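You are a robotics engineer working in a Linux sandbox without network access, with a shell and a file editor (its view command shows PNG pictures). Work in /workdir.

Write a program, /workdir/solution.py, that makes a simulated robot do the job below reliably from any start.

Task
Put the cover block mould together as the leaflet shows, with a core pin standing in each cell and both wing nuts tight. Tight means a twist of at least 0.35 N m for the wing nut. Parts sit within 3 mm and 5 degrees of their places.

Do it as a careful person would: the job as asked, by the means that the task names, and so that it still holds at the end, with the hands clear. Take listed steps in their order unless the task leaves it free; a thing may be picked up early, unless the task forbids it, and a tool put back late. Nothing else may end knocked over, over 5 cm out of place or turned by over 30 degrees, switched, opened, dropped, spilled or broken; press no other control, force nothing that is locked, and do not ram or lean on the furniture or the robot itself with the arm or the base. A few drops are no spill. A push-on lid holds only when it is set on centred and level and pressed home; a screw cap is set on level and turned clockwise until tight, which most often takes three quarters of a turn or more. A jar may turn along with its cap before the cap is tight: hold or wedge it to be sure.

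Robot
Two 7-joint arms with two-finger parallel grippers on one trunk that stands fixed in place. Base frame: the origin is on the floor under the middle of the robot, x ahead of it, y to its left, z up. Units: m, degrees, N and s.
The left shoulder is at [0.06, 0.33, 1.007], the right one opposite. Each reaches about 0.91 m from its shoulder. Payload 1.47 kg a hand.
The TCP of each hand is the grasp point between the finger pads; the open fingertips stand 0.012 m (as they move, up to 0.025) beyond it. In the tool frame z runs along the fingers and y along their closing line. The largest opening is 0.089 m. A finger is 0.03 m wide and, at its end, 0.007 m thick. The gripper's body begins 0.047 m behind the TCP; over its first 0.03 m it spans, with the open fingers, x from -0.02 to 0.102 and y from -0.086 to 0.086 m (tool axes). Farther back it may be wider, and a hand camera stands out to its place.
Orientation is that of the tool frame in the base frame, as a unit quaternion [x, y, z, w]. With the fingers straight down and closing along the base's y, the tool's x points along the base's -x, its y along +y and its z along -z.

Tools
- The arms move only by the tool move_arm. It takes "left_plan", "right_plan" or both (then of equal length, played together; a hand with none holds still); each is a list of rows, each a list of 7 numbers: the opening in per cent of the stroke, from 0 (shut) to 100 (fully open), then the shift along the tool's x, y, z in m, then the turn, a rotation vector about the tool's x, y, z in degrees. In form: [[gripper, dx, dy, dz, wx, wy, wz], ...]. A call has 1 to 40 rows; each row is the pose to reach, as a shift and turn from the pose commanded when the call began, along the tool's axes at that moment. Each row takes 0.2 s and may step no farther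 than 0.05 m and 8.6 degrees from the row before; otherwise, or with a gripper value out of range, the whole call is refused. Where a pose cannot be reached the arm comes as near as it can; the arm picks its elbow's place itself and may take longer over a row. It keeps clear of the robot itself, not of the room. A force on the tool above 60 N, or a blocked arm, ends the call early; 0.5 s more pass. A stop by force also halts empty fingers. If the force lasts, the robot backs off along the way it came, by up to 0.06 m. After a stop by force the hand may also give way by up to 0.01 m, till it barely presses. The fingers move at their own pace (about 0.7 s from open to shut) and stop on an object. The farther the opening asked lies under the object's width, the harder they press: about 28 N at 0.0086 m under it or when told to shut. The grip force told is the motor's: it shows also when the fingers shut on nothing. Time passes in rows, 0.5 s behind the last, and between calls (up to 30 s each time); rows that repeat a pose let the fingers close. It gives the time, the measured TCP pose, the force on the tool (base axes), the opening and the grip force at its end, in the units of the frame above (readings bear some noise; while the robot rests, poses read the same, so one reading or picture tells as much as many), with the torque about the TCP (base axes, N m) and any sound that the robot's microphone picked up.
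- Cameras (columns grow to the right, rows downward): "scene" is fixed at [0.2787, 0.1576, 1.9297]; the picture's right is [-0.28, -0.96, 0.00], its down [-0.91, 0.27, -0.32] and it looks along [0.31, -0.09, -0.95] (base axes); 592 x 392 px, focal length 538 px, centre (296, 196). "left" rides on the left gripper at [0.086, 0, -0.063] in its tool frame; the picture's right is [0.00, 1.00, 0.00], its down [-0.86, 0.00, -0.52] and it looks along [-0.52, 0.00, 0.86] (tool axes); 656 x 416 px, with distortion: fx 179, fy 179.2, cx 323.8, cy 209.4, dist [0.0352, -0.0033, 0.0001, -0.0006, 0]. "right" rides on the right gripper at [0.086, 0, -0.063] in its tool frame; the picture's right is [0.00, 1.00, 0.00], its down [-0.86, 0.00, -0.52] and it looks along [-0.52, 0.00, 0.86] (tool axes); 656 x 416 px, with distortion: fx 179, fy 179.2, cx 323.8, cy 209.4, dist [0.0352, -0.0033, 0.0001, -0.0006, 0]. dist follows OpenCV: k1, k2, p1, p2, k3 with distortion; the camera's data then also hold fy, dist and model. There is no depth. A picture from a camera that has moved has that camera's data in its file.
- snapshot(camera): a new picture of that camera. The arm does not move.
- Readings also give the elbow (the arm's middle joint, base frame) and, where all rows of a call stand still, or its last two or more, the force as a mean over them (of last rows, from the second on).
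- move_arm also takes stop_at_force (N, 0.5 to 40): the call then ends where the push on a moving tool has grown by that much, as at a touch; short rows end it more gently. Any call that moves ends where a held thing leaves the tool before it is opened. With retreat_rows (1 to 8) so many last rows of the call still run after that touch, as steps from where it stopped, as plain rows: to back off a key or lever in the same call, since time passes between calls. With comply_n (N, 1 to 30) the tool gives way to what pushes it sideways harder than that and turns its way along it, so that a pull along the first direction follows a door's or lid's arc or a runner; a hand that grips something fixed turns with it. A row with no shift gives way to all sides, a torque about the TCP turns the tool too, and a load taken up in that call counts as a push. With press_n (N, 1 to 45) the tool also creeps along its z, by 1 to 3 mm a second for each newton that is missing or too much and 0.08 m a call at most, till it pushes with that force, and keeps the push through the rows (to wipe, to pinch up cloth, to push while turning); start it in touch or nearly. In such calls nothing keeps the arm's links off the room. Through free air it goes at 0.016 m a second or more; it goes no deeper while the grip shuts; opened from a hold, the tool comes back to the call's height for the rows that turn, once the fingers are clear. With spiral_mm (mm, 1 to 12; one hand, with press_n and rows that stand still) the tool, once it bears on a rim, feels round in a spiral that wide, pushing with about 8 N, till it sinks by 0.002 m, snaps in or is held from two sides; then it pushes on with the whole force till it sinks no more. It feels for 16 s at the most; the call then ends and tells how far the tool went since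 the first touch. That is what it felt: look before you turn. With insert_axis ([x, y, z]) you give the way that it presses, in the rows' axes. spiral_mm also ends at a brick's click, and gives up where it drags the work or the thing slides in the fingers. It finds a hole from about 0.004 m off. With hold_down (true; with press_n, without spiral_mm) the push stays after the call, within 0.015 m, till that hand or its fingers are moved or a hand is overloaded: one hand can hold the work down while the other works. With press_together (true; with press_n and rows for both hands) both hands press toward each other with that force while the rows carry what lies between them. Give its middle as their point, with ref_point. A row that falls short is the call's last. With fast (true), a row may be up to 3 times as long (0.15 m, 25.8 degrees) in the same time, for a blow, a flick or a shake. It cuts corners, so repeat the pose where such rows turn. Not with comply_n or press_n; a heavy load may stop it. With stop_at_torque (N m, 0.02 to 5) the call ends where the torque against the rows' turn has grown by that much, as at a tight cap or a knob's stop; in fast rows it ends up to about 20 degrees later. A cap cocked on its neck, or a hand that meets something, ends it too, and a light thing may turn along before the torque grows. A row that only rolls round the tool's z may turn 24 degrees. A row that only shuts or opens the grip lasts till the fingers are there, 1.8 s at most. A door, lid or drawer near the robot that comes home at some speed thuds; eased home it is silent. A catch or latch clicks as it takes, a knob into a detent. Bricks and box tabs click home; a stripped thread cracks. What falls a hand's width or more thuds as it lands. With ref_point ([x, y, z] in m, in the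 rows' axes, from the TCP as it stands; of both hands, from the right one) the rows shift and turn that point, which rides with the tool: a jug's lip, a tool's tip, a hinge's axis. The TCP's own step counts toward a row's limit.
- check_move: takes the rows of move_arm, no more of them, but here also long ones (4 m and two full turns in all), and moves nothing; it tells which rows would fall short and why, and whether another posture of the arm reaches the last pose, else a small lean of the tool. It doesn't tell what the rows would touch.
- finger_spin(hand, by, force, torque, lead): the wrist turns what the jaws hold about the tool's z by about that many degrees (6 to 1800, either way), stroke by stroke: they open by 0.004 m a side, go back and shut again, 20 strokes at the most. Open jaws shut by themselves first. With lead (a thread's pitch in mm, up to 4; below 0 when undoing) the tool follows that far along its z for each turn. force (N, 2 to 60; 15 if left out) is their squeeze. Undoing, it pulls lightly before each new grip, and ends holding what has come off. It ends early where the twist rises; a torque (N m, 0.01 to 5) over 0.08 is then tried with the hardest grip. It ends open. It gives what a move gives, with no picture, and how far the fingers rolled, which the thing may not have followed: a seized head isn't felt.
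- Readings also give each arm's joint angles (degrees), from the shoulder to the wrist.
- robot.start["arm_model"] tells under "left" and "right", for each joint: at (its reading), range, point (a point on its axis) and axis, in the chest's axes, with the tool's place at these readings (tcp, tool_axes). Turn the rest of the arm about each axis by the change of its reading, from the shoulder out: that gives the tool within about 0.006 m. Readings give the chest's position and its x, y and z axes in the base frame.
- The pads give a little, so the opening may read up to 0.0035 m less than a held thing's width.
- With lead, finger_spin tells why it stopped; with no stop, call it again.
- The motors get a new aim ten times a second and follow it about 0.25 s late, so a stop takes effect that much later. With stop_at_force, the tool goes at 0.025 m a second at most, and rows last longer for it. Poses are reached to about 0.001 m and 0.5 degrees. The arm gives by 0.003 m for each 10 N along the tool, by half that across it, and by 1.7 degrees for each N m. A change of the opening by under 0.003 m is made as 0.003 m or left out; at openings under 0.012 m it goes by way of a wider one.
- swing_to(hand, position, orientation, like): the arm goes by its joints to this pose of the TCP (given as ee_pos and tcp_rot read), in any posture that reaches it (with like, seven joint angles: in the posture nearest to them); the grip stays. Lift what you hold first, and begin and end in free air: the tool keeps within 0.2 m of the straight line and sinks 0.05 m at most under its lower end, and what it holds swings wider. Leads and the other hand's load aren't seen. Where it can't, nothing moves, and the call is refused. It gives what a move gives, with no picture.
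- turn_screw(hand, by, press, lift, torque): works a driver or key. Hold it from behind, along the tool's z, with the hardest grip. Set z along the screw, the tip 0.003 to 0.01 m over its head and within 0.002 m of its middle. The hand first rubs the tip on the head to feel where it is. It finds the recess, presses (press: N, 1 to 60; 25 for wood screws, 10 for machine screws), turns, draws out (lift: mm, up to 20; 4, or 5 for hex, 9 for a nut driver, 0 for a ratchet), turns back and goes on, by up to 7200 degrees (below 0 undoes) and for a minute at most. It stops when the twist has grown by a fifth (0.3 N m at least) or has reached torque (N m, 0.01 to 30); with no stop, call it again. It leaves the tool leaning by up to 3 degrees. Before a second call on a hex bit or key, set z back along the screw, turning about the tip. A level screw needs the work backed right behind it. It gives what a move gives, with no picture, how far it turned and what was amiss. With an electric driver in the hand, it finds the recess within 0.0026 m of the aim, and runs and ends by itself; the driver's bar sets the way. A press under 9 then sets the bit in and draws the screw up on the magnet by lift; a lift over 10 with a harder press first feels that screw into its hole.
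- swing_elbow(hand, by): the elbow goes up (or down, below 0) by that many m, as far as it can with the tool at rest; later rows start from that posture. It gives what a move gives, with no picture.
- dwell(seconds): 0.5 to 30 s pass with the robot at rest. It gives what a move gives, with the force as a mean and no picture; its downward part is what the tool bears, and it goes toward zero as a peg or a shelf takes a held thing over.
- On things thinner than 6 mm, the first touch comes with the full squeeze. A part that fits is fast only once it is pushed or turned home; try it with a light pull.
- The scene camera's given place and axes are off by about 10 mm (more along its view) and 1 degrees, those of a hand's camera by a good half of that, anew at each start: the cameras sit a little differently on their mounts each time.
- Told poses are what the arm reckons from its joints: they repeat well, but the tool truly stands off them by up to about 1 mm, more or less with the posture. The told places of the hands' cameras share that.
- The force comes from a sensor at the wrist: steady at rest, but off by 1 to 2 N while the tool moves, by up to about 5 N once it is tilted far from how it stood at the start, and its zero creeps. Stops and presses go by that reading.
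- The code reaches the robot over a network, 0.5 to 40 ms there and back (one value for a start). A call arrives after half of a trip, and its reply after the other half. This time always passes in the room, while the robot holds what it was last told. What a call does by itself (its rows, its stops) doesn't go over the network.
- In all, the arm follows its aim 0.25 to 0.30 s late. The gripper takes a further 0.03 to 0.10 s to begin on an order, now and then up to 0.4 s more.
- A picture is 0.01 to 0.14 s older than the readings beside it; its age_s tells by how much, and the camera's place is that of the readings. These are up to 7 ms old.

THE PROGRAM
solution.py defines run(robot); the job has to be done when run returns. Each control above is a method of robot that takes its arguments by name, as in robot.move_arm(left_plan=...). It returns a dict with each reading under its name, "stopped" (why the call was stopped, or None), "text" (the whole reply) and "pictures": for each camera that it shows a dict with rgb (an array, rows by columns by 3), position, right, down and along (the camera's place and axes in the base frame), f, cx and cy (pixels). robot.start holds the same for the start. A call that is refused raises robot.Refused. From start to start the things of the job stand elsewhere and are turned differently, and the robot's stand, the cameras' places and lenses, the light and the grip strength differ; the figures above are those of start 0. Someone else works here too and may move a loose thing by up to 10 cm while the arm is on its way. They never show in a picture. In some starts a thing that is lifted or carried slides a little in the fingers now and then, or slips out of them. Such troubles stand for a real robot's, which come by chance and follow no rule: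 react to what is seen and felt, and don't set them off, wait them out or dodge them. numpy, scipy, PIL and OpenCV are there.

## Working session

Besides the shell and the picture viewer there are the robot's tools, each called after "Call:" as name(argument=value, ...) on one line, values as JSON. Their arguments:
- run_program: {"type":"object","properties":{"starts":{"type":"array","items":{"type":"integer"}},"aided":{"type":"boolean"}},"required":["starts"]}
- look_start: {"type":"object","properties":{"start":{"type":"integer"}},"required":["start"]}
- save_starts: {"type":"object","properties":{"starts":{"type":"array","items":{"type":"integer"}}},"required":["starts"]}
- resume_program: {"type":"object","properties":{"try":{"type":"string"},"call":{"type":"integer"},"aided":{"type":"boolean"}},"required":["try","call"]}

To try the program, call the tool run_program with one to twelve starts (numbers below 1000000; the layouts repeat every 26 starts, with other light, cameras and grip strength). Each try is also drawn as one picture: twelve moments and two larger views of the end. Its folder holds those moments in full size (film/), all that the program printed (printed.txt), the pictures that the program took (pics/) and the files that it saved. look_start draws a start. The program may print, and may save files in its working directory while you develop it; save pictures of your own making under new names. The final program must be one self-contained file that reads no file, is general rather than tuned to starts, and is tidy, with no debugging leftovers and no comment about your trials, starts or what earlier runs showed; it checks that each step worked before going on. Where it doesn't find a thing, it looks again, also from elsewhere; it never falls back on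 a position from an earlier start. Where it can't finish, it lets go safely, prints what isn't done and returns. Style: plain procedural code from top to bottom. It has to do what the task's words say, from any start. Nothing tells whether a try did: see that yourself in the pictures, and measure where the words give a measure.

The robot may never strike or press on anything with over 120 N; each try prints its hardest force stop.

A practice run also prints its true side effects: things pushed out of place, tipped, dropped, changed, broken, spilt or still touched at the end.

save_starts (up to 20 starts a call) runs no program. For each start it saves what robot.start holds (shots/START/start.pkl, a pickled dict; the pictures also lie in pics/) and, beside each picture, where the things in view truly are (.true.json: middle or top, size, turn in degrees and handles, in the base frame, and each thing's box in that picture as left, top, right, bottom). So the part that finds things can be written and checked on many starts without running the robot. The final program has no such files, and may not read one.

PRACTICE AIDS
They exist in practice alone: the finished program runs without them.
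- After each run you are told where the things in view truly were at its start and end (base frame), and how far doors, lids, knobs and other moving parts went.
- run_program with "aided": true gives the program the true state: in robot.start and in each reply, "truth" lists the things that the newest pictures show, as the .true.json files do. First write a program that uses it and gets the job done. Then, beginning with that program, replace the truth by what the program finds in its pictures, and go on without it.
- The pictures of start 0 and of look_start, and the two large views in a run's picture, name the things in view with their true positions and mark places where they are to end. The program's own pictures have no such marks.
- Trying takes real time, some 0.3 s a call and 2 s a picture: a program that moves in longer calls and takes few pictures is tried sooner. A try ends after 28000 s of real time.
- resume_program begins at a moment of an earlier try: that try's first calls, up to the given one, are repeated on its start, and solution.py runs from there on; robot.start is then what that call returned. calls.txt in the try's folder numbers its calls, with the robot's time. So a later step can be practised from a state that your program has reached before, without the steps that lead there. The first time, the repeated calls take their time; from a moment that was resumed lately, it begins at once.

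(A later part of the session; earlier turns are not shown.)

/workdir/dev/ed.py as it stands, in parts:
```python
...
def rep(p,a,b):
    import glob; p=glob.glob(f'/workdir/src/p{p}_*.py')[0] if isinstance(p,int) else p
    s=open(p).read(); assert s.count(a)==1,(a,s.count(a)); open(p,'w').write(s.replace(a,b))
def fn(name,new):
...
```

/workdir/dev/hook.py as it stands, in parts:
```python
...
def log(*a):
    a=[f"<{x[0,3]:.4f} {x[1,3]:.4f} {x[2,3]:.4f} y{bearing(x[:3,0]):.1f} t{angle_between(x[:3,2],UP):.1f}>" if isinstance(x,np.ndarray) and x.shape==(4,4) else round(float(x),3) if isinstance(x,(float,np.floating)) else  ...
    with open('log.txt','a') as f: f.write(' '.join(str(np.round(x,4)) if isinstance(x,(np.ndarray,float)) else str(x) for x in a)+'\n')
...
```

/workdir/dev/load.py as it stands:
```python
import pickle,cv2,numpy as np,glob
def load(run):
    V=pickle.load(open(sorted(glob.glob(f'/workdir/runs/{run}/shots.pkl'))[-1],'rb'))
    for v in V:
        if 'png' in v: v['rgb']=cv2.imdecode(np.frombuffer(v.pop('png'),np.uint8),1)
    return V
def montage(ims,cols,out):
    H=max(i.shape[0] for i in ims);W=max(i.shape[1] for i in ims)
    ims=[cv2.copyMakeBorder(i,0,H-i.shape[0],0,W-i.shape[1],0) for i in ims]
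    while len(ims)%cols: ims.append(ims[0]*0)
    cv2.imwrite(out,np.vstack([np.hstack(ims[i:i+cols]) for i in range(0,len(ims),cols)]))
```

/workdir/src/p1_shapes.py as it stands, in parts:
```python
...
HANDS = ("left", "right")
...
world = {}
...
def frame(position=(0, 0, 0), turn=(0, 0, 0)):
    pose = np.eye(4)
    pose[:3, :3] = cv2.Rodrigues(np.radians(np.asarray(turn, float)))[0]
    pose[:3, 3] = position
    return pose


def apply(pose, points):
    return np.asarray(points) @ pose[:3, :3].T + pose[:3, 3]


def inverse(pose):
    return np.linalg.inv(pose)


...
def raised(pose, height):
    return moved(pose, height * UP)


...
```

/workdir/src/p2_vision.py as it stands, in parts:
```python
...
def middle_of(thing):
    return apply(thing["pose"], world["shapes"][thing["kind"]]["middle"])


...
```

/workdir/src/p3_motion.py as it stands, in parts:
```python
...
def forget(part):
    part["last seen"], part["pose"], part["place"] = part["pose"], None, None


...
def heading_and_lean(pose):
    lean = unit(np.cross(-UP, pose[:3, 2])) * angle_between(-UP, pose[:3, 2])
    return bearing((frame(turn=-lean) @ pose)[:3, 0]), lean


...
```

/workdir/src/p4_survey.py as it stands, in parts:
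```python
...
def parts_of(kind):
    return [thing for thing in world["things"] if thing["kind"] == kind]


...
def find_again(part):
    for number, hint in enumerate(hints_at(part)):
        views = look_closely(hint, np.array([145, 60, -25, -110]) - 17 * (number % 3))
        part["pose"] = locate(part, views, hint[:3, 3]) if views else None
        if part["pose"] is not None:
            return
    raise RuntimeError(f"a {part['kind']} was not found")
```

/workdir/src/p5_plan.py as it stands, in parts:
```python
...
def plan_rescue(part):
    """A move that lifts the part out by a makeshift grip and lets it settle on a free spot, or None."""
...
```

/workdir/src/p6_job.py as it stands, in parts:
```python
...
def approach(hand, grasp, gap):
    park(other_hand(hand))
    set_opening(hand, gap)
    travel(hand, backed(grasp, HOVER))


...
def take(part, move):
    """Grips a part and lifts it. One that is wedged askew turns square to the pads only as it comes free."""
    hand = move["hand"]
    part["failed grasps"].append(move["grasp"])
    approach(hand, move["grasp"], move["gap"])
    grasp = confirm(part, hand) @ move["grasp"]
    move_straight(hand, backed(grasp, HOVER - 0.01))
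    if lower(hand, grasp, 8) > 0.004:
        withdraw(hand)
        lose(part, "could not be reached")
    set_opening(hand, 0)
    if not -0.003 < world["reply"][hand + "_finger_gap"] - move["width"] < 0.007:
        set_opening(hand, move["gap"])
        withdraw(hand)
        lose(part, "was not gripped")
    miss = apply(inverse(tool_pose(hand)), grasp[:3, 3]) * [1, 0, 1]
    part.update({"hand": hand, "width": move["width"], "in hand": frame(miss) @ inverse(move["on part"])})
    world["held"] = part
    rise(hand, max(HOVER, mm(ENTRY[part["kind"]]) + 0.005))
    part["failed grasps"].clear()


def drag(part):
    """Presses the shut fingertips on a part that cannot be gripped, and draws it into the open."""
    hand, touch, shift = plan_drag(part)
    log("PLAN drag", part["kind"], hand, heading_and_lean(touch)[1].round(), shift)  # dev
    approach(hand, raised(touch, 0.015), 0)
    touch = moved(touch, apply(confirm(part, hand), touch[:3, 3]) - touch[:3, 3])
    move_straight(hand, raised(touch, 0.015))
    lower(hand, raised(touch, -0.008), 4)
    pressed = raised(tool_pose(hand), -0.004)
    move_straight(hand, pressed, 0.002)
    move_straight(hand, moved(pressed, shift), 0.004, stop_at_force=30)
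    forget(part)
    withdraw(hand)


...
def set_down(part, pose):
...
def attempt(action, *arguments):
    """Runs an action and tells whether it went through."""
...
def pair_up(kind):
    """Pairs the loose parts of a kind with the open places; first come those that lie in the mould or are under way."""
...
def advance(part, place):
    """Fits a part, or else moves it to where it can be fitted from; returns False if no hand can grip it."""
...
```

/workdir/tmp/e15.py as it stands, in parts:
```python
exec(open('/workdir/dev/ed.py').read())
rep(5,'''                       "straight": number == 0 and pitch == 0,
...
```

```bash
cd /workdir && cat src/p2_vision.py
```

```text
# ---------------------------------------------------------------- cameras

def make_view(picture, hand, reply):
    axes = np.column_stack([picture["right"], picture["down"], picture["along"]])
    rgb = picture["rgb"].astype(np.float32)
    opponent = np.array([[0.33, 0.33, 0.33], [0.9, -0.9, 0.0], [0.5, 0.5, -1.0]], np.float32)
    view = {"hand": hand, "size": np.array(rgb.shape[1::-1]),
            "told": frame(picture["position"], Rotation.from_matrix(axes).as_rotvec(degrees=True)),
            "focal": np.array([picture["f"], picture.get("fy", picture["f"])]),
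            "centre": np.array([picture["cx"], picture["cy"]]) - 0.5,
            "dist": picture.get("dist", np.zeros(5)),
            "contrast": cv2.GaussianBlur(rgb, (0, 0), 0.6) @ opponent.T,
            "log": np.log(cv2.GaussianBlur(rgb, (0, 0), 0.6) + 6.0), "gripper": []}
    if hand in HANDS:
        view["gripper"] = [apply(tool_pose(hand, reply), solid)
                           for solid in gripper_solids(reply[hand + "_finger_gap"])]
    return view


def look(hand):
    return make_view(world["robot"].snapshot(camera=hand)["pictures"][hand], hand, world["reply"])


def camera_pose(view):
    return moved(view["told"], world["offset"][view["hand"]]) @ world["mount"][view["hand"]]


def project(view, points):
    """Pixels of points that are given in the camera's frame."""
    flat = points[..., :2] / np.maximum(points[..., 2:], 1e-3)
    x, y = flat[..., 0], flat[..., 1]
    k1, k2, p1, p2 = view["dist"][:4]
    r2 = np.minimum(x * x + y * y, 7.0)
    radial = 1 + k1 * r2 + k2 * r2 * r2 + 2 * np.clip(p1 * y + p2 * x, -0.01, 0.01)
    return np.stack([x * radial + p2 * r2, y * radial + p1 * r2], axis=-1) * view["focal"] + view["centre"]


def pixels_of(view, points):
    return project(view, apply(inverse(camera_pose(view)), points))


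def in_picture(view, pixels, border=3):
    return ((pixels >= border) & (pixels <= view["size"] - 1 - border)).all(axis=-1)


def sample(image, pixels):
    count = pixels.size // 2
    rows = np.resize(np.clip(pixels, -9, 9999).astype(np.float32), (count // 256 + 1, 256, 2))
    values = cv2.remap(image, rows, None, cv2.INTER_LINEAR).reshape(-1, *image.shape[2:])
    return values[:count].reshape(pixels.shape[:-1] + image.shape[2:])


def hidden(points, eye, solids):
    """Which points the convex solids, given by their planes, hide from the eye."""
    result = np.zeros(len(points), bool)
    for planes in solids:
        at_point = points @ planes[:, :3].T + planes[:, 3] + 1e-5
        change = at_point - (planes[:, :3] @ eye + planes[:, 3])
        crossing = at_point / np.where(change == 0, 1e-12, change)
        enter = np.where(change >= 0, crossing, 0).max(axis=1)
        leave = np.where(change < 0, crossing, 1).min(axis=1)
        result |= np.maximum(enter, 0) < np.minimum(leave, 1)
    return result


def silhouette(view, solids):
    """An image that is 1 where convex solids, given by points of the base frame, cover the view."""
    covered, back = np.zeros(view["size"][::-1], np.uint8), inverse(camera_pose(view))
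    for solid in solids:
        points = apply(back, solid)
        if points[:, 2].max() > 0.01:
            outline = cv2.convexHull(np.int32(np.clip(project(view, points[points[:, 2] > 0]), -9999, 9999).round()))
            cv2.polylines(cv2.fillConvexPoly(covered, outline, 1), [outline], True, 1, 3)
    return covered


def unobstructed(view, points, things):
    """Which points of the base frame the view shows past the gripper and the given things."""
    eye = camera_pose(view)[:3, 3]
    pixels = pixels_of(view, points)
    clear = in_picture(view, pixels) & (sample(silhouette(view, view["gripper"]), pixels) == 0)
    rays = unit(points - eye)
    for thing in things:
        shape, back = world["shapes"][thing["kind"]], inverse(thing["pose"])
        near = clear & (np.linalg.norm(np.cross(rays, middle_of(thing) - eye), axis=1) < shape["radius"])
        clear[near] = ~hidden(apply(back, points[near]), apply(back, eye), shape["planes"])
    return clear


def middle_of(thing):
    return apply(thing["pose"], world["shapes"][thing["kind"]]["middle"])


def bench_top(height=0.0):
    return {"kind": "bench", "pose": raised(world["bench"], height)}


def things_but(*excluded):
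    return [thing for thing in world["things"]
            if thing["pose"] is not None and not any(thing is other for other in excluded)]


# ---------------------------------------------------------------- fitting outlines

def match_edges(view, shape, in_camera, others, reach):
    """Looks up to reach pixels across each visible edge of the shape for an edge in the picture."""
    points, along, first, second = shape["edges"].transpose(1, 0, 2)
    eye = inverse(in_camera)[:3, 3]
    sight = unit(eye - points)
    facing = np.sort([(first * sight).sum(axis=1), (second * sight).sum(axis=1)], axis=0)
    bend = (first * second).sum(axis=1)
    outline = (facing[0] <= 0) & (facing[1] > 0)
    keep = outline | ((facing[0] > 0.25) & ((bend < 0.5) | (bend > 0.99999)))
    keep[keep] = ~hidden(points[keep], eye, shape["planes"])
    keep[keep] = unobstructed(view, apply(camera_pose(view) @ in_camera, points[keep]), others)
    if keep.sum() < 4:
        return None
    points = points[keep]
    pixels = project(view, apply(in_camera, points))
    tangent = unit(project(view, apply(in_camera, points + 1e-4 * along[keep])) - pixels)
    normal = tangent[:, ::-1] * [1, -1]
    steps = np.arange(-reach - 1.5, reach + 1.6, 0.5)
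    across = pixels[:, None] + steps[:, None] * normal[:, None]
    profile = np.mean([sample(view["contrast"], across + k * tangent[:, None]) for k in (-1, 0, 1)], axis=0)
    slope = np.linalg.norm(profile[:, 3:] - profile[:, :-3], axis=2)
    inside = in_picture(view, across, 1)
    slope *= inside[:, 3:] & inside[:, :-3]
    before, here, after = slope[:, :-2], slope[:, 1:-1], slope[:, 2:]
    offsets = steps[1:-4] + 0.75
    merit = np.sqrt(here) * np.exp(-0.7 * (offsets / reach) ** 2) * ((here >= before) & (here > after))
    best = np.arange(len(points)), merit.argmax(axis=1)
    curve = np.minimum(before[best] - 2 * here[best] + after[best], -1e-6)
    offset = offsets[best[1]] + np.clip(0.25 * (before[best] - after[best]) / curve, -0.25, 0.25)
    strength = here[best] * (merit[best] > 0)
    return {"view": view, "points": points, "normal": normal, "target": pixels + offset[:, None] * normal,
            "weight": strength ** 2 / (strength ** 2 + 6.0 ** 2), "outline": outline[keep]}


def fit_edges(kind, views, place, spread, others, reaches):
    """Adjusts parameters until the shape's edges lie on those of the pictures.

    place(parameters, view) is the shape's pose in that camera, and spread is how far each
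    parameter is expected to lie from zero. Also returns the share of the outline that was found.
    """
    spread = np.asarray(spread, float)
    x = np.zeros(len(spread))
    for reach in reaches:
        matches = [match_edges(view, world["shapes"][kind], place(x * spread, view), others, reach)
                   for view in views]
        matches = [match for match in matches if match]
        if not matches:
            return x * spread, 0.0
        strength = np.concatenate([match["weight"] for match in matches])
        error = edge_errors(matches, place, x * spread)
        slopes = np.column_stack([(edge_errors(matches, place, (x + 0.01 * step) * spread) - error) / 0.01
                                  for step in np.eye(len(x))])
        change = np.zeros(len(x))
        for tolerance in np.array([1.0, 0.6, 0.4, 0.25, 0.25, 0.25]) * reach:
            weight = strength / (1 + ((error + slopes @ change) / tolerance) ** 2) / reach
            weighted = slopes.T * weight
            change = np.linalg.solve(weighted @ slopes + np.eye(len(x)), -weighted @ error - x)
        x += change
    outline = np.concatenate([match["outline"] for match in matches])
    found = (np.abs(error + slopes @ change) < 0.9) & (strength > 0.4)
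    return x * spread, (found & outline).sum() / max(outline.sum(), 12)


def edge_errors(matches, place, parameters):
    return np.concatenate([((project(m["view"], apply(place(parameters, m["view"]), m["points"])) - m["target"])
                            * m["normal"]).sum(axis=1) for m in matches])


def fit_pose(kind, pose, views, others, shift, turn, growth=0.0, reaches=(5, 3, 2, 2), axes=np.eye(3)):
    """Refines a pose, given its doubt along (m) and about (degrees) the axes, and in size."""
    middle = frame(world["shapes"][kind]["middle"])
    centred, back = pose @ middle, inverse(middle)

    def adjusted(x):
        return moved(centred, axes @ x[:3], axes @ x[3:6]) @ back @ enlarged(x[6])

    x, support = fit_edges(kind, views, lambda x, view: inverse(camera_pose(view)) @ adjusted(x),
                           [*shift, *turn, growth], others, reaches)
    return adjusted(x), support


def calibrate(kind, views, reaches):
    """Fits the plate's pose and size, how the hand cameras sit on their mounts, and how far the arms disagree."""
    plate = world["plate"]

    def remount(x, hand):
        return frame(*x[8:].reshape(2, 2, 3)[HANDS.index(hand)])

    def place(x, view):
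        camera = moved(camera_pose(view), MIRROR[view["hand"]] * x[5:8]) @ remount(x, view["hand"])
        return inverse(camera) @ moved(plate["pose"], x[:3], x[3] * UP) @ enlarged(x[4])

    spread = [0.02, 0.02, 0.02, 4.0, 0.06] + 3 * [0.0007] + 2 * [0.005, 0.005, 0.005, 0.6, 0.6, 0.6]
    x, support = fit_edges(kind, views, place, spread, things_but(plate), reaches)
    for hand in HANDS:
        world["mount"][hand] = world["mount"][hand] @ remount(x, hand)
        world["offset"][hand] = world["offset"][hand] + MIRROR[hand] * x[5:8]
    world["scale"] *= 1 + x[4]
    build_shapes()
    set_plate(moved(plate["pose"], x[:3], x[3] * UP))
    return support


def forget_calibration():
    """Starts from the robot's own figures. Until the plate is seen, the wall is taken to be near."""
    cameras = HANDS + ("scene",)
    world.update(scale=1.0, mount=dict.fromkeys(cameras, np.eye(4)), offset=dict.fromkeys(cameras, np.zeros(3)),
                 green=0.35, bench=frame((0.65, 0.2, 0.74), (0, 0, -90)))
    world["plate"]["pose"] = None
    build_shapes()


def set_plate(pose):
    world["plate"]["pose"] = pose
    world["bench"] = raised(pose, -mm(PLATE_THICKNESS))


# ---------------------------------------------------------------- searching by colour

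def grid(extent, cell, height=0.0):
    x, y = (cell * np.arange(-round(half / cell), round(half / cell) + 1) for half in extent)
    return np.stack(np.broadcast_arrays(x, y[:, None], height), axis=-1)


def ramp(values, low, high):
    return np.clip((values - low) / (high - low), 0, 1)


def against_wood(view):
    """The logarithms of red, green and blue, each relative to the bench's wood."""
    if "wood" not in view:
        points = apply(world["bench"], grid(0.9 * BENCH, 0.015, 0.001)).reshape(-1, 3)
        points = points[unobstructed(view, points, things_but())]
        points = points[np.argsort(np.linalg.norm(points - view["told"][:3, 3], axis=1))[:1200]]
        colours = sample(view["log"], pixels_of(view, points)) if len(points) > 30 else view["log"][100]
        warm = np.argsort(colours[:, 0] - colours[:, 2])[len(colours) // 3:]
        view["wood"] = np.median(colours[warm], axis=0)
    return (view["log"] - view["wood"]).transpose(2, 0, 1)


def greenness(view):
    r, g, b = against_wood(view)
    return (g - r + 0.3 * (g - b)) * ramp(g - b, -0.44, -0.32)


def colour_classes(view):
    r, g, b = against_wood(view)
    light = (r + g + b) / 3
    green = ramp(greenness(view) / world["green"], 0.5, 0.8)
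    blue = ramp(b - r, 0.6, 0.9) * ramp(b - g, 0.25, 0.4)
    red = ramp(r - g, 0.35, 0.55)
    brass = ramp(g - b + 0.5 * (r - g), 0.2, 0.45) * ramp(r - g, -0.1, 0.0) * (1 - red)
    plain = (1 - green) * (1 - blue)
    grey = plain * ramp(b - r, 0.08, 0.26) * ramp(light, -1.1, -0.6)
    dark = plain * ramp(b - r, -0.15, 0.1) * ramp(-light, 0.4, 0.8)
    return {"slab": green, "block": blue, "pin": red, "nut": brass, "side": grey, "cube": grey,
            "divider": dark, "divider pair": dark, "leaflet": grey, "leaflet foot": grey * ramp(light, -0.6, 0.2)}


def likeness(view, kind):
    """How much each pixel has the colour of the kind."""
    if "classes" not in view:
        view["classes"] = colour_classes(view)
    return view["classes"][kind]


def unexplained(view, kind, others):
    """The kind's colour in a view, dimmed where it may belong to a thing that is known already."""
    image = likeness(view, kind)
    alike = [apply(thing["pose"], world["shapes"][thing["kind"]]["points"])
             for thing in others if thing["kind"] == "leaflet" or view["classes"].get(thing["kind"]) is image]
    return image * np.float32(1 - 0.75 * silhouette(view, alike))


def plate_green(view):
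    pixels = pixels_of(view, apply(world["plate"]["pose"], grid((0.1, 0.04), 0.005)))
    return np.percentile(sample(greenness(view), pixels), 60)


def plate_outline(view):
    """The view with nothing in it but the filled outline of the largest patch that is as green as the plate."""
    green = cv2.GaussianBlur(greenness(view), (0, 0), 1.0) > 0.6 * plate_green(view)
    mask = cv2.morphologyEx(np.uint8(green), cv2.MORPH_OPEN, np.ones((3, 3)))
    patches = cv2.findContours(mask, cv2.RETR_EXTERNAL, cv2.CHAIN_APPROX_SIMPLE)[0]
    filled = np.zeros_like(view["contrast"])
    if patches:
        cv2.fillConvexPoly(filled, cv2.convexHull(max(patches, key=cv2.contourArea)), (100, 0, 0))
    return dict(view, contrast=cv2.GaussianBlur(filled, (0, 0), 1.0))


def colour_only(view, kind):
    """The view with nothing in it but the kind's colour, and without print or other fine detail."""
    image = cv2.morphologyEx(likeness(view, kind), cv2.MORPH_CLOSE, np.ones((5, 5)))
    return dict(view, contrast=cv2.merge([60 * cv2.GaussianBlur(image, (0, 0), 1.0)] * 3))


def likeness_at(views, images, points, others):
    """What the views that show the points say of their colour; near and steep views count most."""
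    flat = points.reshape(-1, 3)
    total, weights = np.zeros(len(flat)), np.full(len(flat), 0.05)
    for view, image in zip(views, images):
        seen = np.linalg.norm(flat - view["told"][:3, 3], axis=1) < 0.004 * view["focal"][0]
        seen[seen] = unobstructed(view, flat[seen], others)
        rays = flat[seen] - view["told"][:3, 3]
        weight = view["focal"][0] / 179 * np.abs(rays[:, 2]) / np.linalg.norm(rays, axis=1) ** 3
        total[seen] += weight * sample(image, pixels_of(view, flat[seen]))
        weights[seen] += weight
    return np.float32(total / weights).reshape(points.shape[:-1])


def search(kind, views, centre, extent, rests, others, cell=0.003, sweep=180):
    """Yields (score, pose), best first, of where the shape is full of its colour and has none round it.

    The rests are the ways in which it may stand on the centre's frame; headings up to sweep are tried.
    """
    shape = world["shapes"][kind]
    images = [unexplained(view, kind, others) for view in views]
    screens = [thing for thing in others if thing["kind"] == "leaflet"]
    places = grid(extent, cell)
    best, choice, poses = np.zeros(places.shape[:2]), np.zeros(places.shape[:2], int), []
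    for rest in rests:
        corners = apply(rest, shape["corners"])
        radius = np.linalg.norm(corners[:, :2], axis=1).max()
        heights = corners[:, 2].min() + np.ptp(corners[:, 2]) * np.array([0.3, 0.8, 0.97])
        layers = [likeness_at(views, images, apply(centre, places + z * UP), screens) for z in heights]
        window = np.array([grid([radius + 4 * cell] * 2, cell, z) for z in heights])
        for heading in np.arange(-sweep, sweep, np.clip(round(140 * cell / radius), 4, 15)):
            pose = frame(turn=heading * UP) @ rest
            outside = distance_to(shape, apply(inverse(pose), window)) / cell
            inner, outer = ramp(-outside, -0.3, 0.1), (outside > 0.5) & (outside < 4)
            kernels = np.float32(inner / inner.sum() - outer / outer.sum())
            score = sum(cv2.filter2D(layer, -1, kernel, borderType=cv2.BORDER_REPLICATE)
                        for layer, kernel in zip(layers, kernels))
            choice[score > best] = len(poses)
            best = np.maximum(best, score)
            poses.append(pose)
    peaks = np.argwhere((best == cv2.dilate(best, np.ones((7, 7)))) & (best > 0.08))
    for row, column in sorted(peaks, key=lambda peak: -best[tuple(peak)])[:15]:
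        yield best[row, column], centre @ frame(places[row, column]) @ poses[choice[row, column]]


def colour_volume(kind, views, cells, others):
    """How well the views that show a cell of space agree that it has the kind's colour."""
    colours = np.array([sample(unexplained(view, kind, others), pixels_of(view, cells)) for view in views])
    likely = colours.sum(axis=0) > 0.3 * len(views)
    seen = np.array([unobstructed(view, cells[likely], others) for view in views])
    volume = np.zeros(likely.shape, np.float32)
    volume[likely] = ((seen * colours[:, likely]).sum(axis=0) / np.maximum(seen.sum(axis=0), 2.5)) ** 2
    return gaussian_filter(np.pad(volume[2:-2, 2:-2, 2:-2], 2), 0.6)


def search_tumbled(kind, views, centre, others, count=600, cell=0.003):
    """Poses in any turn round a point, best first, in which the shape is full of its colour and has none round it."""
    shape, random = world["shapes"][kind], np.random.default_rng(0)
    corner = np.append(centre[:2] - 0.21, world["bench"][2, 3] - 1.5 * cell)
    cells = corner + cell * np.moveaxis(np.indices((140, 140, 45)), 0, -1)
    volume = colour_volume(kind, views, cells, others)
    probes = shape["middle"] + random.uniform(-1, 1, (2000, 3)) * (shape["half"] + 0.01)
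    outside = distance_to({"planes": shape["planes"][kind == "pin":]}, probes)
    inner, outer = probes[outside < 0][:80], probes[(outside > 0.003) & (outside < 0.01)][:80]
    probes = np.vstack([inner, outer]) - shape["core"]

    chance = gaussian_filter(volume, 2).ravel().astype(float) ** 2 + 1e-12
    places = random.choice(cells.reshape(-1, 3), count, p=chance / chance.sum())
    turns, scores = Rotation.from_quat(random.normal(size=(count, 4))).as_matrix(), np.full(count, -1.0)
    for stride in np.geomspace(1, 0.08, 150):
        new_places = places + random.normal(0, 0.012 * stride, (count, 3))
        new_turns = Rotation.from_rotvec(random.normal(0, 0.4 * stride * (kind != "pin"), (count, 3))).as_matrix() @ turns
        index = np.rint((probes @ new_turns.transpose(0, 2, 1) + new_places[:, None] - corner) / cell).astype(int)
        colours = volume.ravel()[np.ravel_multi_index(index.transpose(2, 0, 1), volume.shape, mode="clip")]
        new_scores = colours[:, :len(inner)].mean(axis=1) - 0.7 * colours[:, len(inner):].mean(axis=1)
        better = new_scores > scores
        places[better], turns[better], scores[better] = new_places[better], new_turns[better], new_scores[better]
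    return [frame(places[k], turn_of(turns[k])) @ frame(-shape["core"]) for k in np.argsort(-scores) if scores[k] > 0.1]


def grooves_seen(pose, views, others):
    """How plainly a side's grooves and bores show dark where this pose has them."""
    hollows = [(28, 11, z) for z in range(8, 36, 4)] + 2 * [(28, 9, 40), (56, -5, 40)]
    hollows = np.vstack([hollows, np.multiply(hollows, [-1, 1, 1])])
    points = mm([hollows, hollows + [10, 0, 0], hollows - [10, 0, 0]])
    total = 0.0
    for view in views:
        sight = apply(inverse(pose), view["told"][:3, 3]) - points[0]
        facing = np.where(hollows[:, 2] == 40, sight[:, 2], sight[:, 1]) / np.linalg.norm(sight, axis=1) ** 2
        hollow, *flanks = sample(view["log"], pixels_of(view, apply(pose, points))).mean(axis=-1)
        darker = np.clip(np.minimum(*flanks) - hollow, -0.1, 0.4) - 0.1
        total += (darker * np.maximum(facing - 0.7, 0))[unobstructed(view, apply(pose, points[0]), others)].sum()
    return total


def flipped(pose, axis):
    """A side's pose after a half turn about one of its own axes."""
    middle = world["shapes"]["side"]["middle"]
    return pose @ frame(middle, 180 * np.eye(3)[axis]) @ frame(-middle)


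def grooved_way_round(pose, views, others):
    """Of the poses that give a side this outline, the one that has the grooves where they are seen."""
    options = [option for option in [pose] + [flipped(pose, axis) for axis in range(3)] if option[2, 2] > -0.5]
    return max(options, key=lambda option: grooves_seen(option, views, others))


def clearance(shape, pose, things, enough=0.03):
    """The least distance between a shape and the things, up to what is enough."""
    least = enough
    for thing in things:
        other = world["shapes"].get(thing["kind"]) or hand_shape(round(1000 * STROKE))
        relative = inverse(thing["pose"]) @ pose
        for a, b, between in ((shape, other, relative), (other, shape, inverse(relative))):
            if np.linalg.norm(apply(between, a["middle"]) - b["middle"]) < a["radius"] + b["radius"] + enough:
                points = apply(between, a["points"])
                points = points[(np.abs(points - b["middle"]) < b["half"] + max(least, 0)).all(axis=1)]
                least = distance_to(b, points).min(initial=least)
    return least


def overlaps(shape, pose, things):
    """Whether much of the shape lies within one of the things, other than in the slots of a rack."""
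    points = apply(pose, shape["inner"])
    return any(np.mean(distance_to(world["shapes"][thing["kind"]], apply(inverse(thing["pose"]), points)) < 0) > 0.2
               for thing in things if not (thing["kind"].endswith("rack") and pose[2, 2] > 0.98))


def over_bench(pose):
    return (np.abs((inverse(world["bench"]) @ pose)[:2, 3]) < BENCH).all()


def best_views(views, point, count=8):
    showing = [view for view in views if unobstructed(view, point[None], [])[0]]
    return sorted(showing, key=lambda view: np.linalg.norm(view["told"][:3, 3] - point))[:count]


def detect(kind, views, centre, extent, rests, others):
    """The things of a kind that both colour and outline show, the most convincing first."""
    shape, found, things = world["shapes"][kind], [], []
    for score, rough in search(kind, views, centre, extent, rests, others):
        if score < 0.15 or overlaps(shape, rough, others):
            continue
        near = best_views(views, apply(rough, shape["middle"]))
        for shift in [np.zeros(3), *ring(0, 0, 0, 0.008, 4), *ring(0, 0, 0, 0.016, 6 * (score > 0.25))]:
            pose, support = fit_pose(kind, moved(rough, shift), near, others, (0.004, 0.004, 0.0003), (0, 0, 6))
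            if support > LEAST_OUTLINE.get(kind, 0.48) and score * support > 0.13 and over_bench(pose):
                found.append((score * support ** 2, pose))
            if support > 0.6:
                break
    for _, pose in sorted(found, key=lambda entry: -entry[0]):
        if clearance(shape, pose, things) > -0.001 and not overlaps(shape, pose, things + others):
            things.append({"kind": kind, "pose": grooved_way_round(pose, views, others) if kind == "side" else pose})
    return things


def sheet_seen(pose, views):
    """The share of the leaflet's upper edges that the views show; a side before it looks too much like its foot."""
    return fit_pose("leaflet sheet", pose, views, [bench_top(0.01)], (0, 0, 0), (0, 0, 0), reaches=[2])[1]


def fit_leaflet(pose, views, growth):
    for pictures, reaches in (([colour_only(view, "leaflet") for view in views], (14, 10, 6)), (views, (6, 4, 2))):
        pose = fit_pose("leaflet", pose, pictures, [], (0.02, 0.01, 0), (0, 0, 3), growth, reaches)[0]
    return pose


def detect_leaflet(views):
    found = []
    feet = search("leaflet foot", views, world["bench"] @ frame((0, 0.2, 0)), (0.35, 0.13), [np.eye(4)], [], 0.005, 32)
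    for (score, foot), behind in product(feet, (84, 135)):
        pose = fit_leaflet(foot @ frame(mm((0, behind, 0))), views, 0.05)
        found.append((score * sheet_seen(pose, views) ** 2, {"kind": "leaflet", "pose": pose}))
    return [thing for quality, thing in sorted(found, key=lambda entry: -entry[0])[:1] if quality > 0.02]


def follow_leaflet(leaflet, views):
    """Takes note if a falling part has pushed the leaflet's stand back."""
    pushed = [fit_leaflet(leaflet["pose"] @ frame((0, back, 0)), views, 0) for back in (0, 0.025, 0.05, 0.075)]
    pose = max(pushed, key=lambda pose: sheet_seen(pose, views))
    log("   leaflet", sheet_seen(leaflet["pose"], views), sheet_seen(pose, views), (inverse(leaflet["pose"]) @ pose)[:2, 3].round(3))  # dev
    if sheet_seen(pose, views) > max(sheet_seen(leaflet["pose"], views) + 0.2, 0.48):
        if (inverse(leaflet["pose"]) @ pose)[1, 3] > 0.008:
            leaflet["pose"] = pose


def colour_share(kind, pose, views, others):
    """How much of what the views show of a pose has the kind's colour."""
    points = apply(pose, world["shapes"][kind]["inner"])
    colours = np.concatenate([sample(likeness(view, kind), pixels_of(view, points))[unobstructed(view, points, others)]
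                              for view in views])
    return colours.sum() / max(len(colours), 1)


def detect_tumbled(kind, guesses, views, others):
    """The poses in any turn to which the outline leads from the guesses, if the part can lie there."""
    shape = world["shapes"][kind]
    ground = [dict(thing, kind="slab") if thing is world["plate"] else thing for thing in others] + [bench_top()]
    tried, found = [], []
    for guess in guesses:
        corners = apply(guess, shape["corners"][::3])
        if len(tried) < 100 and all(distance_to(shape, apply(back, corners)).max() > 0.004 for back in tried):
            if clearance(shape, guess, ground, 0) > -0.006:
                tried.append(inverse(guess))
                found.append(fit_pose(kind, guess, views, others, [0.004] * 3, [10] * 3, reaches=(7, 4, 2)))
    poses = [fit_pose(kind, rough, views, others, [0.004] * 3, [10] * 3, reaches=(8, 5, 3, 2, 2))[0]
             for rough, _ in sorted(found, key=lambda entry: -entry[1])[:15]]
    return [pose for pose in poses
            if clearance(shape, pose, ground) > -0.003 and clearance(shape, pose, ground + [world["plate"]]) < 0.003]


def conviction(kind, pose, views, others):
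    """How well outline and colour bear out a pose, from 0 to 1."""
    support = fit_pose(kind, pose, views, others, (0, 0, 0), (0, 0, 0), reaches=[2])[1]
    return support * np.sqrt(min(2 * colour_share(kind, pose, views, others), 1))


def recognise(part, guesses, views, shift, turn, axes=np.eye(3)):
    """The part's pose near one of the guesses, of which the first is the likeliest; None if the views show none."""
    kind, others = part["kind"], things_but(part)
    best, most = None, 0.0
    for number, guess in enumerate(guesses):
        pose, support = fit_pose(kind, guess, views, others, shift, turn, reaches=(8, 5, 3, 2, 2), axes=axes)
        colour = colour_share(kind, pose, views, others)
        merit = support - (0.35 if colour > 0.3 else 0.65) - 0.15 * (number > 0)
        if number == 0 or merit > most: log("   recognise", kind, number, support, colour, pose)  # dev
        if merit > most:
            best, most = pose, merit
        if most > 0.5:
            break
    return best
```

```bash
cd /workdir && cat src/p4_survey.py dev/hook.py dev/ed.py dev/exp.py dev/lg.sh dev/pr.py; ls runs | tail -30
```

```text
# ---------------------------------------------------------------- finding the things

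def look_at(hand, target, roll, height, outward=0, sideways=0):
    """A list with a view of the target, from higher up if need be; empty if the hand cannot get there.

    Roll and sideways lean are given for the left hand and mirrored for the right one.
    """
    park(other_hand(hand))
    if world["opening"][hand] < STROKE:
        set_opening(hand, STROKE)
    for extra in (0, 0.05, 0.1, 0.15):
        pose = viewpoint(hand, target, MIRROR[hand] * roll, height + extra, outward, MIRROR[hand] * sideways)
        if within_reach(hand, pose) and not elbow_excess(hand, pose) and room_on_way(hand, [pose], 0.03) >= 0.03:
            try:
                travel(hand, pose)
            except (RuntimeError, world["robot"].Refused):
                continue
            return [look(hand)]
    return []


def look_over_bench(hand, turn=0):
    """Views of the half of the bench on the hand's side."""
    spots = ((0.14, 0.10, 120), (0.10, -0.18, 100), (0.38, -0.15, 80), (0.28, 0, 140), (0.38, 0.12, 100))
    return [view for x, y, roll in spots
            for view in look_at(hand, apply(world["plate"]["pose"], (-MIRROR[hand] * x, y, 0)), roll - turn, 0.22)]


def look_closely(pose, rolls=(130, 20, -100)):
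    """Views of a spot on the bench from several sides."""
    target = np.append(pose[:2, 3], world["plate"]["pose"][2, 3])
    return [view for roll in rolls for view in look_at(nearest_hand(target), target, roll, 0.16)]


def find_plate(views):
    """Places the plate roughly, from views that are not calibrated yet."""
    forget_calibration()
    levels = [frame((0, 0, z)) for z in (-0.005, 0.015, 0.035)]
    for score, pose in islice(search("slab", views, world["bench"], BENCH + 0.15, levels, [], cell=0.008), 1):
        if score > 0.25:
            set_plate(pose if pose[1, 0] < 0 else moved(pose, turn=180 * UP))
    return world["plate"]["pose"] is not None


def survey():
    """Calibrates the hand cameras on the plate, and returns their views of the whole bench."""
    start = world["robot"].start
    first_views = [make_view(picture, name, start) for name, picture in start["pictures"].items()]
    angles = ((-135, 0.20, 0, 0), (-90, 0.14, 25, 0), (-35, 0.14, 5, -20),
              (20, 0.15, 20, 0), (80, 0.12, 0, 0), (135, 0.16, 10, 15))
    find_plate(first_views)
    for attempt in range(3):
        for hand in HANDS:
            park(hand)
        first_views.append(look("scene"))
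        if not find_plate(first_views):
            for hand in HANDS:
                first_views += look_at(hand, SHOULDER[hand] * [0, 0.4, 0] + [0.6, 0, 0.75], 130 - 60 * attempt, 0.3)
            continue
        plate_views, bench_views = [], []
        for hand in HANDS:
            plate_views += [view for angle in angles for view in look_at(hand, world["plate"]["pose"][:3, 3], *angle)]
            bench_views += look_over_bench(hand)
        calibrate("slab", [plate_outline(view) for view in plate_views], (40, 30, 20, 12, 8, 5, 3))
        calibrate("plate", plate_views, (5, 4, 3, 3, 3, 2, 2, 2, 1.5))
        support = calibrate("plate", plate_views + bench_views, (2, 2, 1.5))
        log("calibrated", support, world["scale"], world["plate"]["pose"])  # dev
        if support > 0.7 - 0.08 * attempt:
            world["green"] = np.median([plate_green(view) for view in plate_views])
            return plate_views + bench_views
        first_views += plate_views
    raise RuntimeError("the base plate was not found")


def parts_of(kind):
    return [thing for thing in world["things"] if thing["kind"] == kind]


def level_on_bench(position, heading):
    return frame([*position[:2], world["bench"][2, 3]], heading * UP)


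def resting(kind, turn):
    """The pose of a part that is turned like this and touches the ground under the origin."""
    shape, pose = world["shapes"][kind], frame(turn=turn)
    return moved(pose, -np.append(apply(pose, shape["middle"])[:2], apply(pose, shape["corners"])[:, 2].min()))


def rests_of(kind):
    """The ways in which a part may rest on the bench: as it was laid out, then fallen over."""
    racked = [frame(mm((0, 0, RACK_FLOOR)))] if kind in ("divider", "pin") else []
    standing = [] if kind == "pin" else [np.eye(4)]
    return racked + standing + [resting(kind, turn) for turn in FALLEN[kind]]


def place_pose(place):
    return world["plate"]["pose"] @ frame(mm(place[:3]), place[3] * UP)


def open_places(kind):
    return [place for place in PLACES[kind] if place not in [part["place"] for part in parts_of(kind)]]


def leanings(pose):
    """A pin's pose in its hole, upright and then tipped in every direction."""
    return [pose] + [moved(pose, turn=turn) for tilt in (8, 4) for turn in ring(0, 0, 0, tilt, tilt + 2)]


def seen_at(part, place, views):
    """The part's pose if the views show it in or over a place of the mould, else None."""
    kind, home = part["kind"], place_pose(place)
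    if kind == "pin":
        return recognise(part, leanings(home), views, (0.001, 0.001, 0.002), (2, 2, 0))
    guesses = [moved(home, mm(height) * UP, heading * UP) for height in range(0, round(ENTRY[kind]) + 1, 6)
               for heading in (range(0, 180, 20) if kind == "nut" else [0])]
    seen = recognise(part, guesses, views, (0.002, 0.002, 0.003), (2, 2, 4))
    return grooved_way_round(seen, views, things_but(part)) if kind == "side" and seen is not None else seen


def sits_at(kind, pose, place):
    """Whether a pose is within the leaflet's tolerance of a place, at its middle and at its top."""
    off, points = inverse(place_pose(place)) @ pose, world["shapes"][kind]["middle"] * [[1], [2]]
    if np.linalg.norm(off[:3, 3]) < 0.03: log("   sits", ((apply(off, points) - points)[0] * 1000).round(1), turn_of(off).round(1))  # dev
    return np.linalg.norm(apply(off, points) - points, axis=1).max() < 0.003 and np.linalg.norm(turn_of(off)) < 4.5


def take_stock(kind, views):
    """Gives the parts of a kind the poses in which the views show them laid out."""
    for part, found in zip(parts_of(kind), detect(kind, views, world["bench"], 0.92 * BENCH, rests_of(kind)[:1], things_but())):
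        part["pose"] = found["pose"]
        log("   found", kind, part["pose"])  # dev


def find_dividers(views):
    for pair in detect("divider pair", views, world["bench"], 0.92 * BENCH, [np.eye(4)], things_but())[:1]:
        world["things"].append({"kind": "divider rack", "pose": pair["pose"]})
        for divider, x in zip(parts_of("divider"), (-RACK_SLOT_X, RACK_SLOT_X)):
            divider["pose"] = pair["pose"] @ frame(mm((x, 0, RACK_FLOOR)))
            log("   found", "divider", divider["pose"])  # dev


def add_pin_rack():
    feet = np.array([pin["pose"][:3, 3] for pin in parts_of("pin") if pin["pose"] is not None])
    if len(feet) == len(PLACES["pin"]):
        row = np.linalg.svd(feet - feet.mean(axis=0))[2][0]
        world["things"].append({"kind": "pin rack", "pose": level_on_bench(feet.mean(axis=0), bearing(row))})


def find_things(views):
    world["things"] += detect_leaflet(views)
    world["things"] += [{"kind": kind, "pose": None, "last seen": None, "place": None, "bound for": None, "failed grasps": []}
                        for kind, places in PLACES.items() for _ in places]
    for kind in ("block", "side", "nut", "pin"):
        take_stock(kind, views)
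    add_pin_rack()
    find_dividers(views)
    world["things"] += detect("cube", views, world["bench"], 0.92 * BENCH, [np.eye(4)], things_but())[:3]


def locate(part, views, centre):
    """The pose of a lost part round a point: in a place of the mould, on the bench, or tumbled; or None."""
    kind, others = part["kind"], things_but()
    for leaflet in parts_of("leaflet"):
        if kind in ("side", "block") and np.linalg.norm(leaflet["pose"][:3, 3] - centre) < 0.35:
            follow_leaflet(leaflet, views)
    on_bench = [thing["pose"] for thing in detect(kind, views, level_on_bench(centre, 0), (0.24, 0.24), rests_of(kind), others)]
    fitted = [seen_at(part, place, views) for place in open_places(kind)]
    tumbled = detect_tumbled(kind, on_bench + search_tumbled(kind, views, centre, others), views, others)
    best, most = None, 0.5
    for poses, doubt in ((fitted, 0), (on_bench, 0), (tumbled, 0.06)):
        for pose in poses:
            merit = 0 if pose is None else conviction(kind, pose, views, others) - doubt
            if merit > most:
                best, most = pose, merit
                log("   found", kind, "fitted" if poses is fitted else "bench" if poses is on_bench else "tumbled", merit, pose)  # dev
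    if kind == "side" and best is not None:
        best = grooved_way_round(best, views, others)
        if best[2, 2] < 0.5 and part["last seen"] is not None and best[:3, 0] @ part["last seen"][:3, 0] < 0:
            best = flipped(best, 1)
    return best


def hints_at(part):
    """Yields where to look for a lost part: where it was last seen, then at what is most like it on the bench."""
    kind = part["kind"]
    if part["last seen"] is not None:
        yield part["last seen"]
    for turn in (0, 200):
        views = [view for hand in HANDS for view in look_over_bench(hand, turn)]
        arguments = kind, views, world["bench"], 0.97 * BENCH, rests_of(kind), things_but()
        yield from [thing["pose"] for thing in detect(*arguments)[:2]]
        yield from [pose for _, pose in islice(search(*arguments), 3)]


def find_again(part):
    for number, hint in enumerate(hints_at(part)):
        views = look_closely(hint, np.array([145, 60, -25, -110]) - 17 * (number % 3))
        part["pose"] = locate(part, views, hint[:3, 3]) if views else None
        if part["pose"] is not None:
            return
    raise RuntimeError(f"a {part['kind']} was not found")

# ================= DEV HOOK
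import pickle as _pk, builtins as _b, time as _t, traceback as _tb
_SH=[]
def log(*a):
    a=[f"<{x[0,3]:.4f} {x[1,3]:.4f} {x[2,3]:.4f} y{bearing(x[:3,0]):.1f} t{angle_between(x[:3,2],UP):.1f}>" if isinstance(x,np.ndarray) and x.shape==(4,4) else round(float(x),3) if isinstance(x,(float,np.floating)) else x for x in a]
    with open('log.txt','a') as f: f.write(' '.join(str(np.round(x,4)) if isinstance(x,(np.ndarray,float)) else str(x) for x in a)+'\n')
def print(*a):
    log('PRINT',*a); _b.print(*a)
class _Spy:
    def __init__(s,r): s.r=r; s.start=r.start; s.Refused=r.Refused; s.last=r.start; s.n=0
    def inject(s,name,tag,kw):
        d=s.__dict__
        if 'rng' not in d:
            d['rng']=np.random.default_rng(int(s.start['pictures']['scene']['rgb'].sum())+SEED); d['fate']=None; d['drops']={}
        p=world['held']; h=p['hand']
        if tag.endswith('take/rise'):
            d['fate']=None
            if s.rng.random()<INJECT.get(p['kind'],0) and s.drops.get(p['kind'],0)<1:
                d['fate']=s.rng.choice(['rise','mid','end'],p=[.25,.25,.5]); d['count']=s.rng.integers(1,4)
            return
        if s.fate=='mid' and name=='swing_to': d['count']-=1
        if name!='snapshot' and (s.fate=='rise' or (s.fate=='mid' and s.count<0) or (s.fate and name=='move_arm')):
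            log('PRINT INJECT',p['kind'],s.fate,tag); d['fate']=None; s.drops[p['kind']]=1
            g=min(100*(p['width']+.003)/STROKE,100)
            s.r.move_arm(**{h+'_plan':[[g,0,0,0,0,0,0]]*3}); s.r.move_arm(**{h+'_plan':[[0,0,0,0,0,0,0]]}); s.n+=2
    def __getattr__(s,name):
        def f(**kw):
            import sys
            fr=sys._getframe(1); st=[]
            while fr and fr.f_code.co_name!='run': st.append(fr.f_code.co_name); fr=fr.f_back
            tag='/'.join(x for x in st[::-1] if x not in('call','follow','look','move_straight','<listcomp>','<genexpr>','advance','fit_all','swing','look_at','attempt','assemble'))
            if INJECT and world.get('held') and s.inject(name,tag,kw): pass
            try: r=getattr(s.r,name)(**kw)
            except Exception as e:
                log('REFUSED',tag,name,e); raise
            s.n+=1
            if name=='snapshot':
                c=kw['camera']; v=dict(r['pictures'][c]); v.update(tag=tag,hand=c,truth=r.get('truth'),n=s.n,reply={k:x for k,x in s.last.items() if k.startswith(('left','right'))})
                v['world']=_pk.dumps({k:x for k,x in world.items() if k in('scale','green','mount','offset','things','table','held')},2) if not any('views' in t for t in world.get('things',[])) else None
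                v['png']=cv2.imencode('.png',v.pop('rgb'))[1].tobytes(); _SH.append(v)
                log(f'#{s.n} snap {len(_SH)-1} {c} {tag}')
            elif 'time_s' in r:
                h=kw.get('hand') or ('left' if 'left_plan' in kw else 'right'); e=''
                if name=='move_arm':
                    rows=kw[h+'_plan']; want=world['aim'][h]@frame(rows[-1][1:4],rows[-1][4:]); got=tool_pose(h,r)
                    e=f"n{len(rows)} g{rows[-1][0]*.887:.0f} err{np.round((got-want)[:3,3]*1000,1)} {np.linalg.norm(turn_of(got@inverse(want))):.1f}d sr{stretch_and_roll(h,got)[0]:.3f},{stretch_and_roll(h,got)[1]:.0f}"
                if name=='swing_to':
                    got=tool_pose(h,r); want=frame(kw['position'],Rotation.from_quat(kw['orientation']).as_rotvec(degrees=True))
                    e=f"SW err{np.round((got-want)[:3,3]*1000,1)} {np.linalg.norm(turn_of(got@inverse(want))):.1f}d sr{stretch_and_roll(h,got)[0]:.3f},{stretch_and_roll(h,got)[1]:.0f} dj{np.abs(np.subtract(kw['like'],r[h+'_joint angles'])).max():.0f}"
                ex=[l for l in r['text'].split('\n') if l.strip() and not l.startswith(('left','right','chest','time_s','stopped','truth'))]
                if ex: e+=' TEXT '+' | '.join(ex)[:400]
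                o={k:x for k,x in kw.items() if not k.endswith('plan') and k not in('hand','position','orientation','like')}
                log(f"#{s.n} t{r['time_s']:.0f} {tag} {h[0]} {r[h+'_ee_pos']} {e} {o or ''} F{r[h+'_force']} M{r[h+'_moment']} gap{r[h+'_finger_gap']*1000:.1f}/{r[h+'_gripper_force']} j{np.round(r[h+'_joint angles']).astype(int).tolist()}"+(f" STOP {r['stopped'][11:100]}" if r['stopped'] else ''))
                s.last=r
            r=dict(r); r.pop('truth',None)
            return r
        return f
_run=run
def run(robot):
    t=_t.process_time()
    try: _run(_Spy(robot))
    except Exception:
        log(_tb.format_exc()); raise
    finally:
        log('cpu',_t.process_time()-t); _pk.dump(_SH,open('shots.pkl','wb'))
def sub(p,a,b,new):
    import glob; p=glob.glob(f'/workdir/src/p{p}_*.py')[0]
    s=open(p).read(); i=s.index(a); j=s.index(b,i+1) if b else len(s)
    open(p,'w').write(s[:i]+new+s[j:])
def rep(p,a,b):
    import glob; p=glob.glob(f'/workdir/src/p{p}_*.py')[0] if isinstance(p,int) else p
    s=open(p).read(); assert s.count(a)==1,(a,s.count(a)); open(p,'w').write(s.replace(a,b))
def fn(name,new):
    "replace (or with new='' delete) a top-level function"
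    import glob,re
    for p in glob.glob('/workdir/src/p*.py'):
        s=open(p).read(); m=re.search(r'^def '+name+r'\(.*?(?=\n\n\n|\Z)',s,re.S|re.M)
        if m:
            tail=s[m.end():]
            if not new.strip(): open(p,'w').write((s[:m.start()]+tail.lstrip('\n')).rstrip('\n')+'\n'); return
            open(p,'w').write(s[:m.start()]+new.strip('\n')+(tail or '\n')); return
    raise KeyError(name)
# exp.py run snapidx expfile : builds solution.py that restores the world of that snapshot and runs experiment()
import sys,glob,pickle; sys.path.insert(0,'/workdir/dev')
from load import *
V=load(sys.argv[1]); v=V[int(sys.argv[2])]
src=''.join(open(f).read() for f in sorted(glob.glob('/workdir/src/p*.py')))
src+='\n'+open(sys.argv[3]).read()+f'''
def run(robot):
    import pickle
    world.update(green=.35,offset=dict.fromkeys(HANDS+("scene",),np.zeros(3))); world.update(pickle.loads({v['world']!r})); build_shapes()
    world['plate']=world['things'][0]; set_plate(world['plate']['pose'])
    world.update(robot=robot,reply=robot.start)
    for t in world['things']: t.setdefault('failed grasps',[]); t.setdefault('bound for',None)
    world.update(opening={{h:0 if world['held'] and world['held']['hand']==h else robot.start[h+'_finger_gap'] for h in HANDS}},aim={{h:tool_pose(h) for h in HANDS}})
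    experiment()
'''+open('/workdir/dev/hook.py').read()+'INJECT={}\n'
open('/workdir/solution.py','w').write(src); print('resume at call',v['n'],v['tag'])
#!/bin/bash
# lg.sh run [width] : non-call lines, one line per PLAN
grep -E "^[^#]|TEXT|snap.*(take|aim|set_down|work_on$|closely)" /workdir/runs/$1/log.txt | grep -vE "^   found [a-z]+ <|^   leaflet|recognise [a-z]+ 0 0\.[0-4][0-9]* 0\.0" | sed -E 's/^#[0-9]+ snap ([0-9]+) .*/[\1]/; s/recognise [a-z]+ /r /; s/<[^>]*>//; s/np.float64|array//g; s/in hand change/ih/; s/ +/ /g; s/\[ /[/g; s/\. ?\]/]/g; s/^#([0-9]+) .*TEXT(.{60}).*/#\1\2/; s/(\.[0-9]{2})[0-9] /\1 /g; s/0\./\./g' | tr '\n' ' ' | sed 's/PLAN/\nPLAN/g; s/PRINT/\n  PRINT/g; s/  */ /g' | cut -c1-${2:-420}; echo
# pr.py run:firstidx:kind  locate then plan rescue; draws fingers
exec(open('/workdir/dev/off.py').read()); ims=[]; VERB=False
for a in sys.argv[1:]:
    run,i,kind=a.split(':'); i=int(i)
    V=load(run); restore(V,i); W=views_of([v for v in V[i:i+(3 if run<'026' else 4)] if v['tag']==V[i]['tag']])
    part=[p for p in parts_of(kind) if p['pose'] is None][0]; c=part['last seen'][:3,3]
    part['pose']=locate(part,W,c); t=time.time()
    m=plan_rescue(part); print(a,f'{time.time()-t:.0f}s',m and (m['hand'],round(m['cost']),round(m['taking']),round(m['width']*1000,1),np.round(heading_and_lean(m['grasp'])[0]),heading_and_lean(m['grasp'])[1].round()))
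    th=[part]
    if m:
        world['shapes']['f']=make_shape([s for s in gripper_solids(m['width'])[0:4:3]],spacing=.001); th.append({'kind':'f','pose':m['grasp']})
    for w in W[:3]:
        k=3.3 if kind!='side' else 1.5; im=overlay(w,th[-1:],k,False); q=(w['size']-1-pixels_of(w,middle_of(part)))*k
        ims.append(np.uint8(255*(cv2.getRectSubPix(im,(270,240),tuple(map(float,q)))/255.)**.7))
montage(ims,6,'/workdir/tmp/a.png')
025_start16
025_start17
025_start18
025_start19
025_start20
025_start6
026_start15
026_start16
026_start17
026_start21
026_start22
026_start23
026_start24
026_start6
027_start31
027_start49
027_start51
027_start68
028_start16
028_start31
028_start49
028_start68
029_start0
029_start1
029_start2
029_start3
029_start4
029_start7
029_start8
029_start9
```

```bash
cd /workdir && cat > tmp/e16.py <<'EOF'
exec(open('/workdir/dev/ed.py').read())
rep(6,'''    if not -0.003 < world["reply"][hand + "_finger_gap"] - move["width"] < 0.007:
''','''    gap = world["reply"][hand + "_finger_gap"]
    if not move["least width"] < gap < move["width"] + 0.007:
''')
rep(6,'''    part.update({"hand": hand, "width": move["width"], "in hand": frame(miss) @ inverse(move["on part"])})
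''','''    width = gap if gap < move["width"] - 0.003 else move["width"]
    part.update({"hand": hand, "width": width, "in hand": frame(miss) @ inverse(move["on part"])})
''')
rep(6,'''    approach(hand, raised(touch, 0.015), 0)
''','''    part["failed grasps"].append(touch)
    approach(hand, raised(touch, 0.015), 0)
''')
fn('work_on','''
def dislodge(part):
    """Brings a part that offers no proper grip into the open, by a makeshift grip or else by dragging it."""
    move = plan_rescue(part)
    log("PLAN rescue", part["kind"], move and (move["hand"], round(move["cost"]), round(move["width"], 4), heading_and_lean(move["grasp"])[1].round()))  # dev
    if move and (lies_on_mould(part) or move["cost"] < 220 + 60 * len(part["failed grasps"])):
        take(part, move)
        set_down(part, move["target"])
        forget(part)
    else:
        drag(part)


def lies_on_mould(part):
    return (np.abs(apply(inverse(world["plate"]["pose"]), middle_of(part))) < world["shapes"]["slab"]["half"])[:2].all()


def work_on(kind):
    for part in parts_of(kind):
        if part["pose"] is None:
            find_again(part)
    pairs = pair_up(kind)
    for part, place in pairs:
        if advance(part, place):
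            return
        if lies_on_mould(part):
            break
    dislodge(part)
''')
EOF
python3 tmp/e16.py; for r in 029_start0 029_start2 029_start3; do echo == $r; grep -nE "snap.*find_again|PRINT" runs/$r/log.txt | cut -c1-110 | awk '/PRINT/{print; p=1; next} p{print; p=0}' | head -14; done
```

```text
== 029_start0
490:PRINT INJECT pin end work_on/insert/aim
492:PRINT Setback: a pin slipped out of the fingers
502:#419 snap 51 left work_on/find_again/look_closely
817:PRINT Setback: the pins could not all be fitted
821:PRINT Not fitted: 1 x pin
== 029_start2
159:PRINT INJECT divider end work_on/insert/aim
161:PRINT Setback: a divider slipped out of the fingers
168:#138 snap 31 left work_on/find_again/look_closely
397:PRINT Setback: the dividers could not all be fitted
401:PRINT Not fitted: 1 x divider, 2 x block, 2 x nut, 3 x pin
== 029_start3
157:PRINT INJECT divider rise work_on/insert/travel
159:PRINT Setback: a divider slipped out of the fingers
163:#133 snap 31 right work_on/find_again/look_closely
247:PRINT INJECT block end work_on/insert/aim
249:PRINT Setback: a block slipped out of the fingers
253:#204 snap 43 left work_on/find_again/look_closely
343:PRINT INJECT nut end work_on/start_thread/aim
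345:PRINT Setback: a nut slipped out of the fingers
349:#275 snap 55 left work_on/find_again/look_closely
459:PRINT Setback: a nut was not gripped
464:#379 snap 60 right work_on/find_again/look_closely
585:PRINT INJECT pin mid work_on/insert/aim
587:PRINT Setback: a pin slipped out of the fingers
597:#497 snap 67 left work_on/find_again/look_closely
```

```bash
cd /workdir && cat > tmp/x_pin.py <<'EOF'
def experiment():
    attempt(fit_all,"pin")
    for hand in HANDS: attempt(park,hand)
EOF
sed 's/"pin"/"divider"/' tmp/x_pin.py > tmp/x_div.py; python3 dev/exp.py 029_start0 51 tmp/x_pin.py
```

```text
resume at call 419 work_on/find_again/look_closely
```

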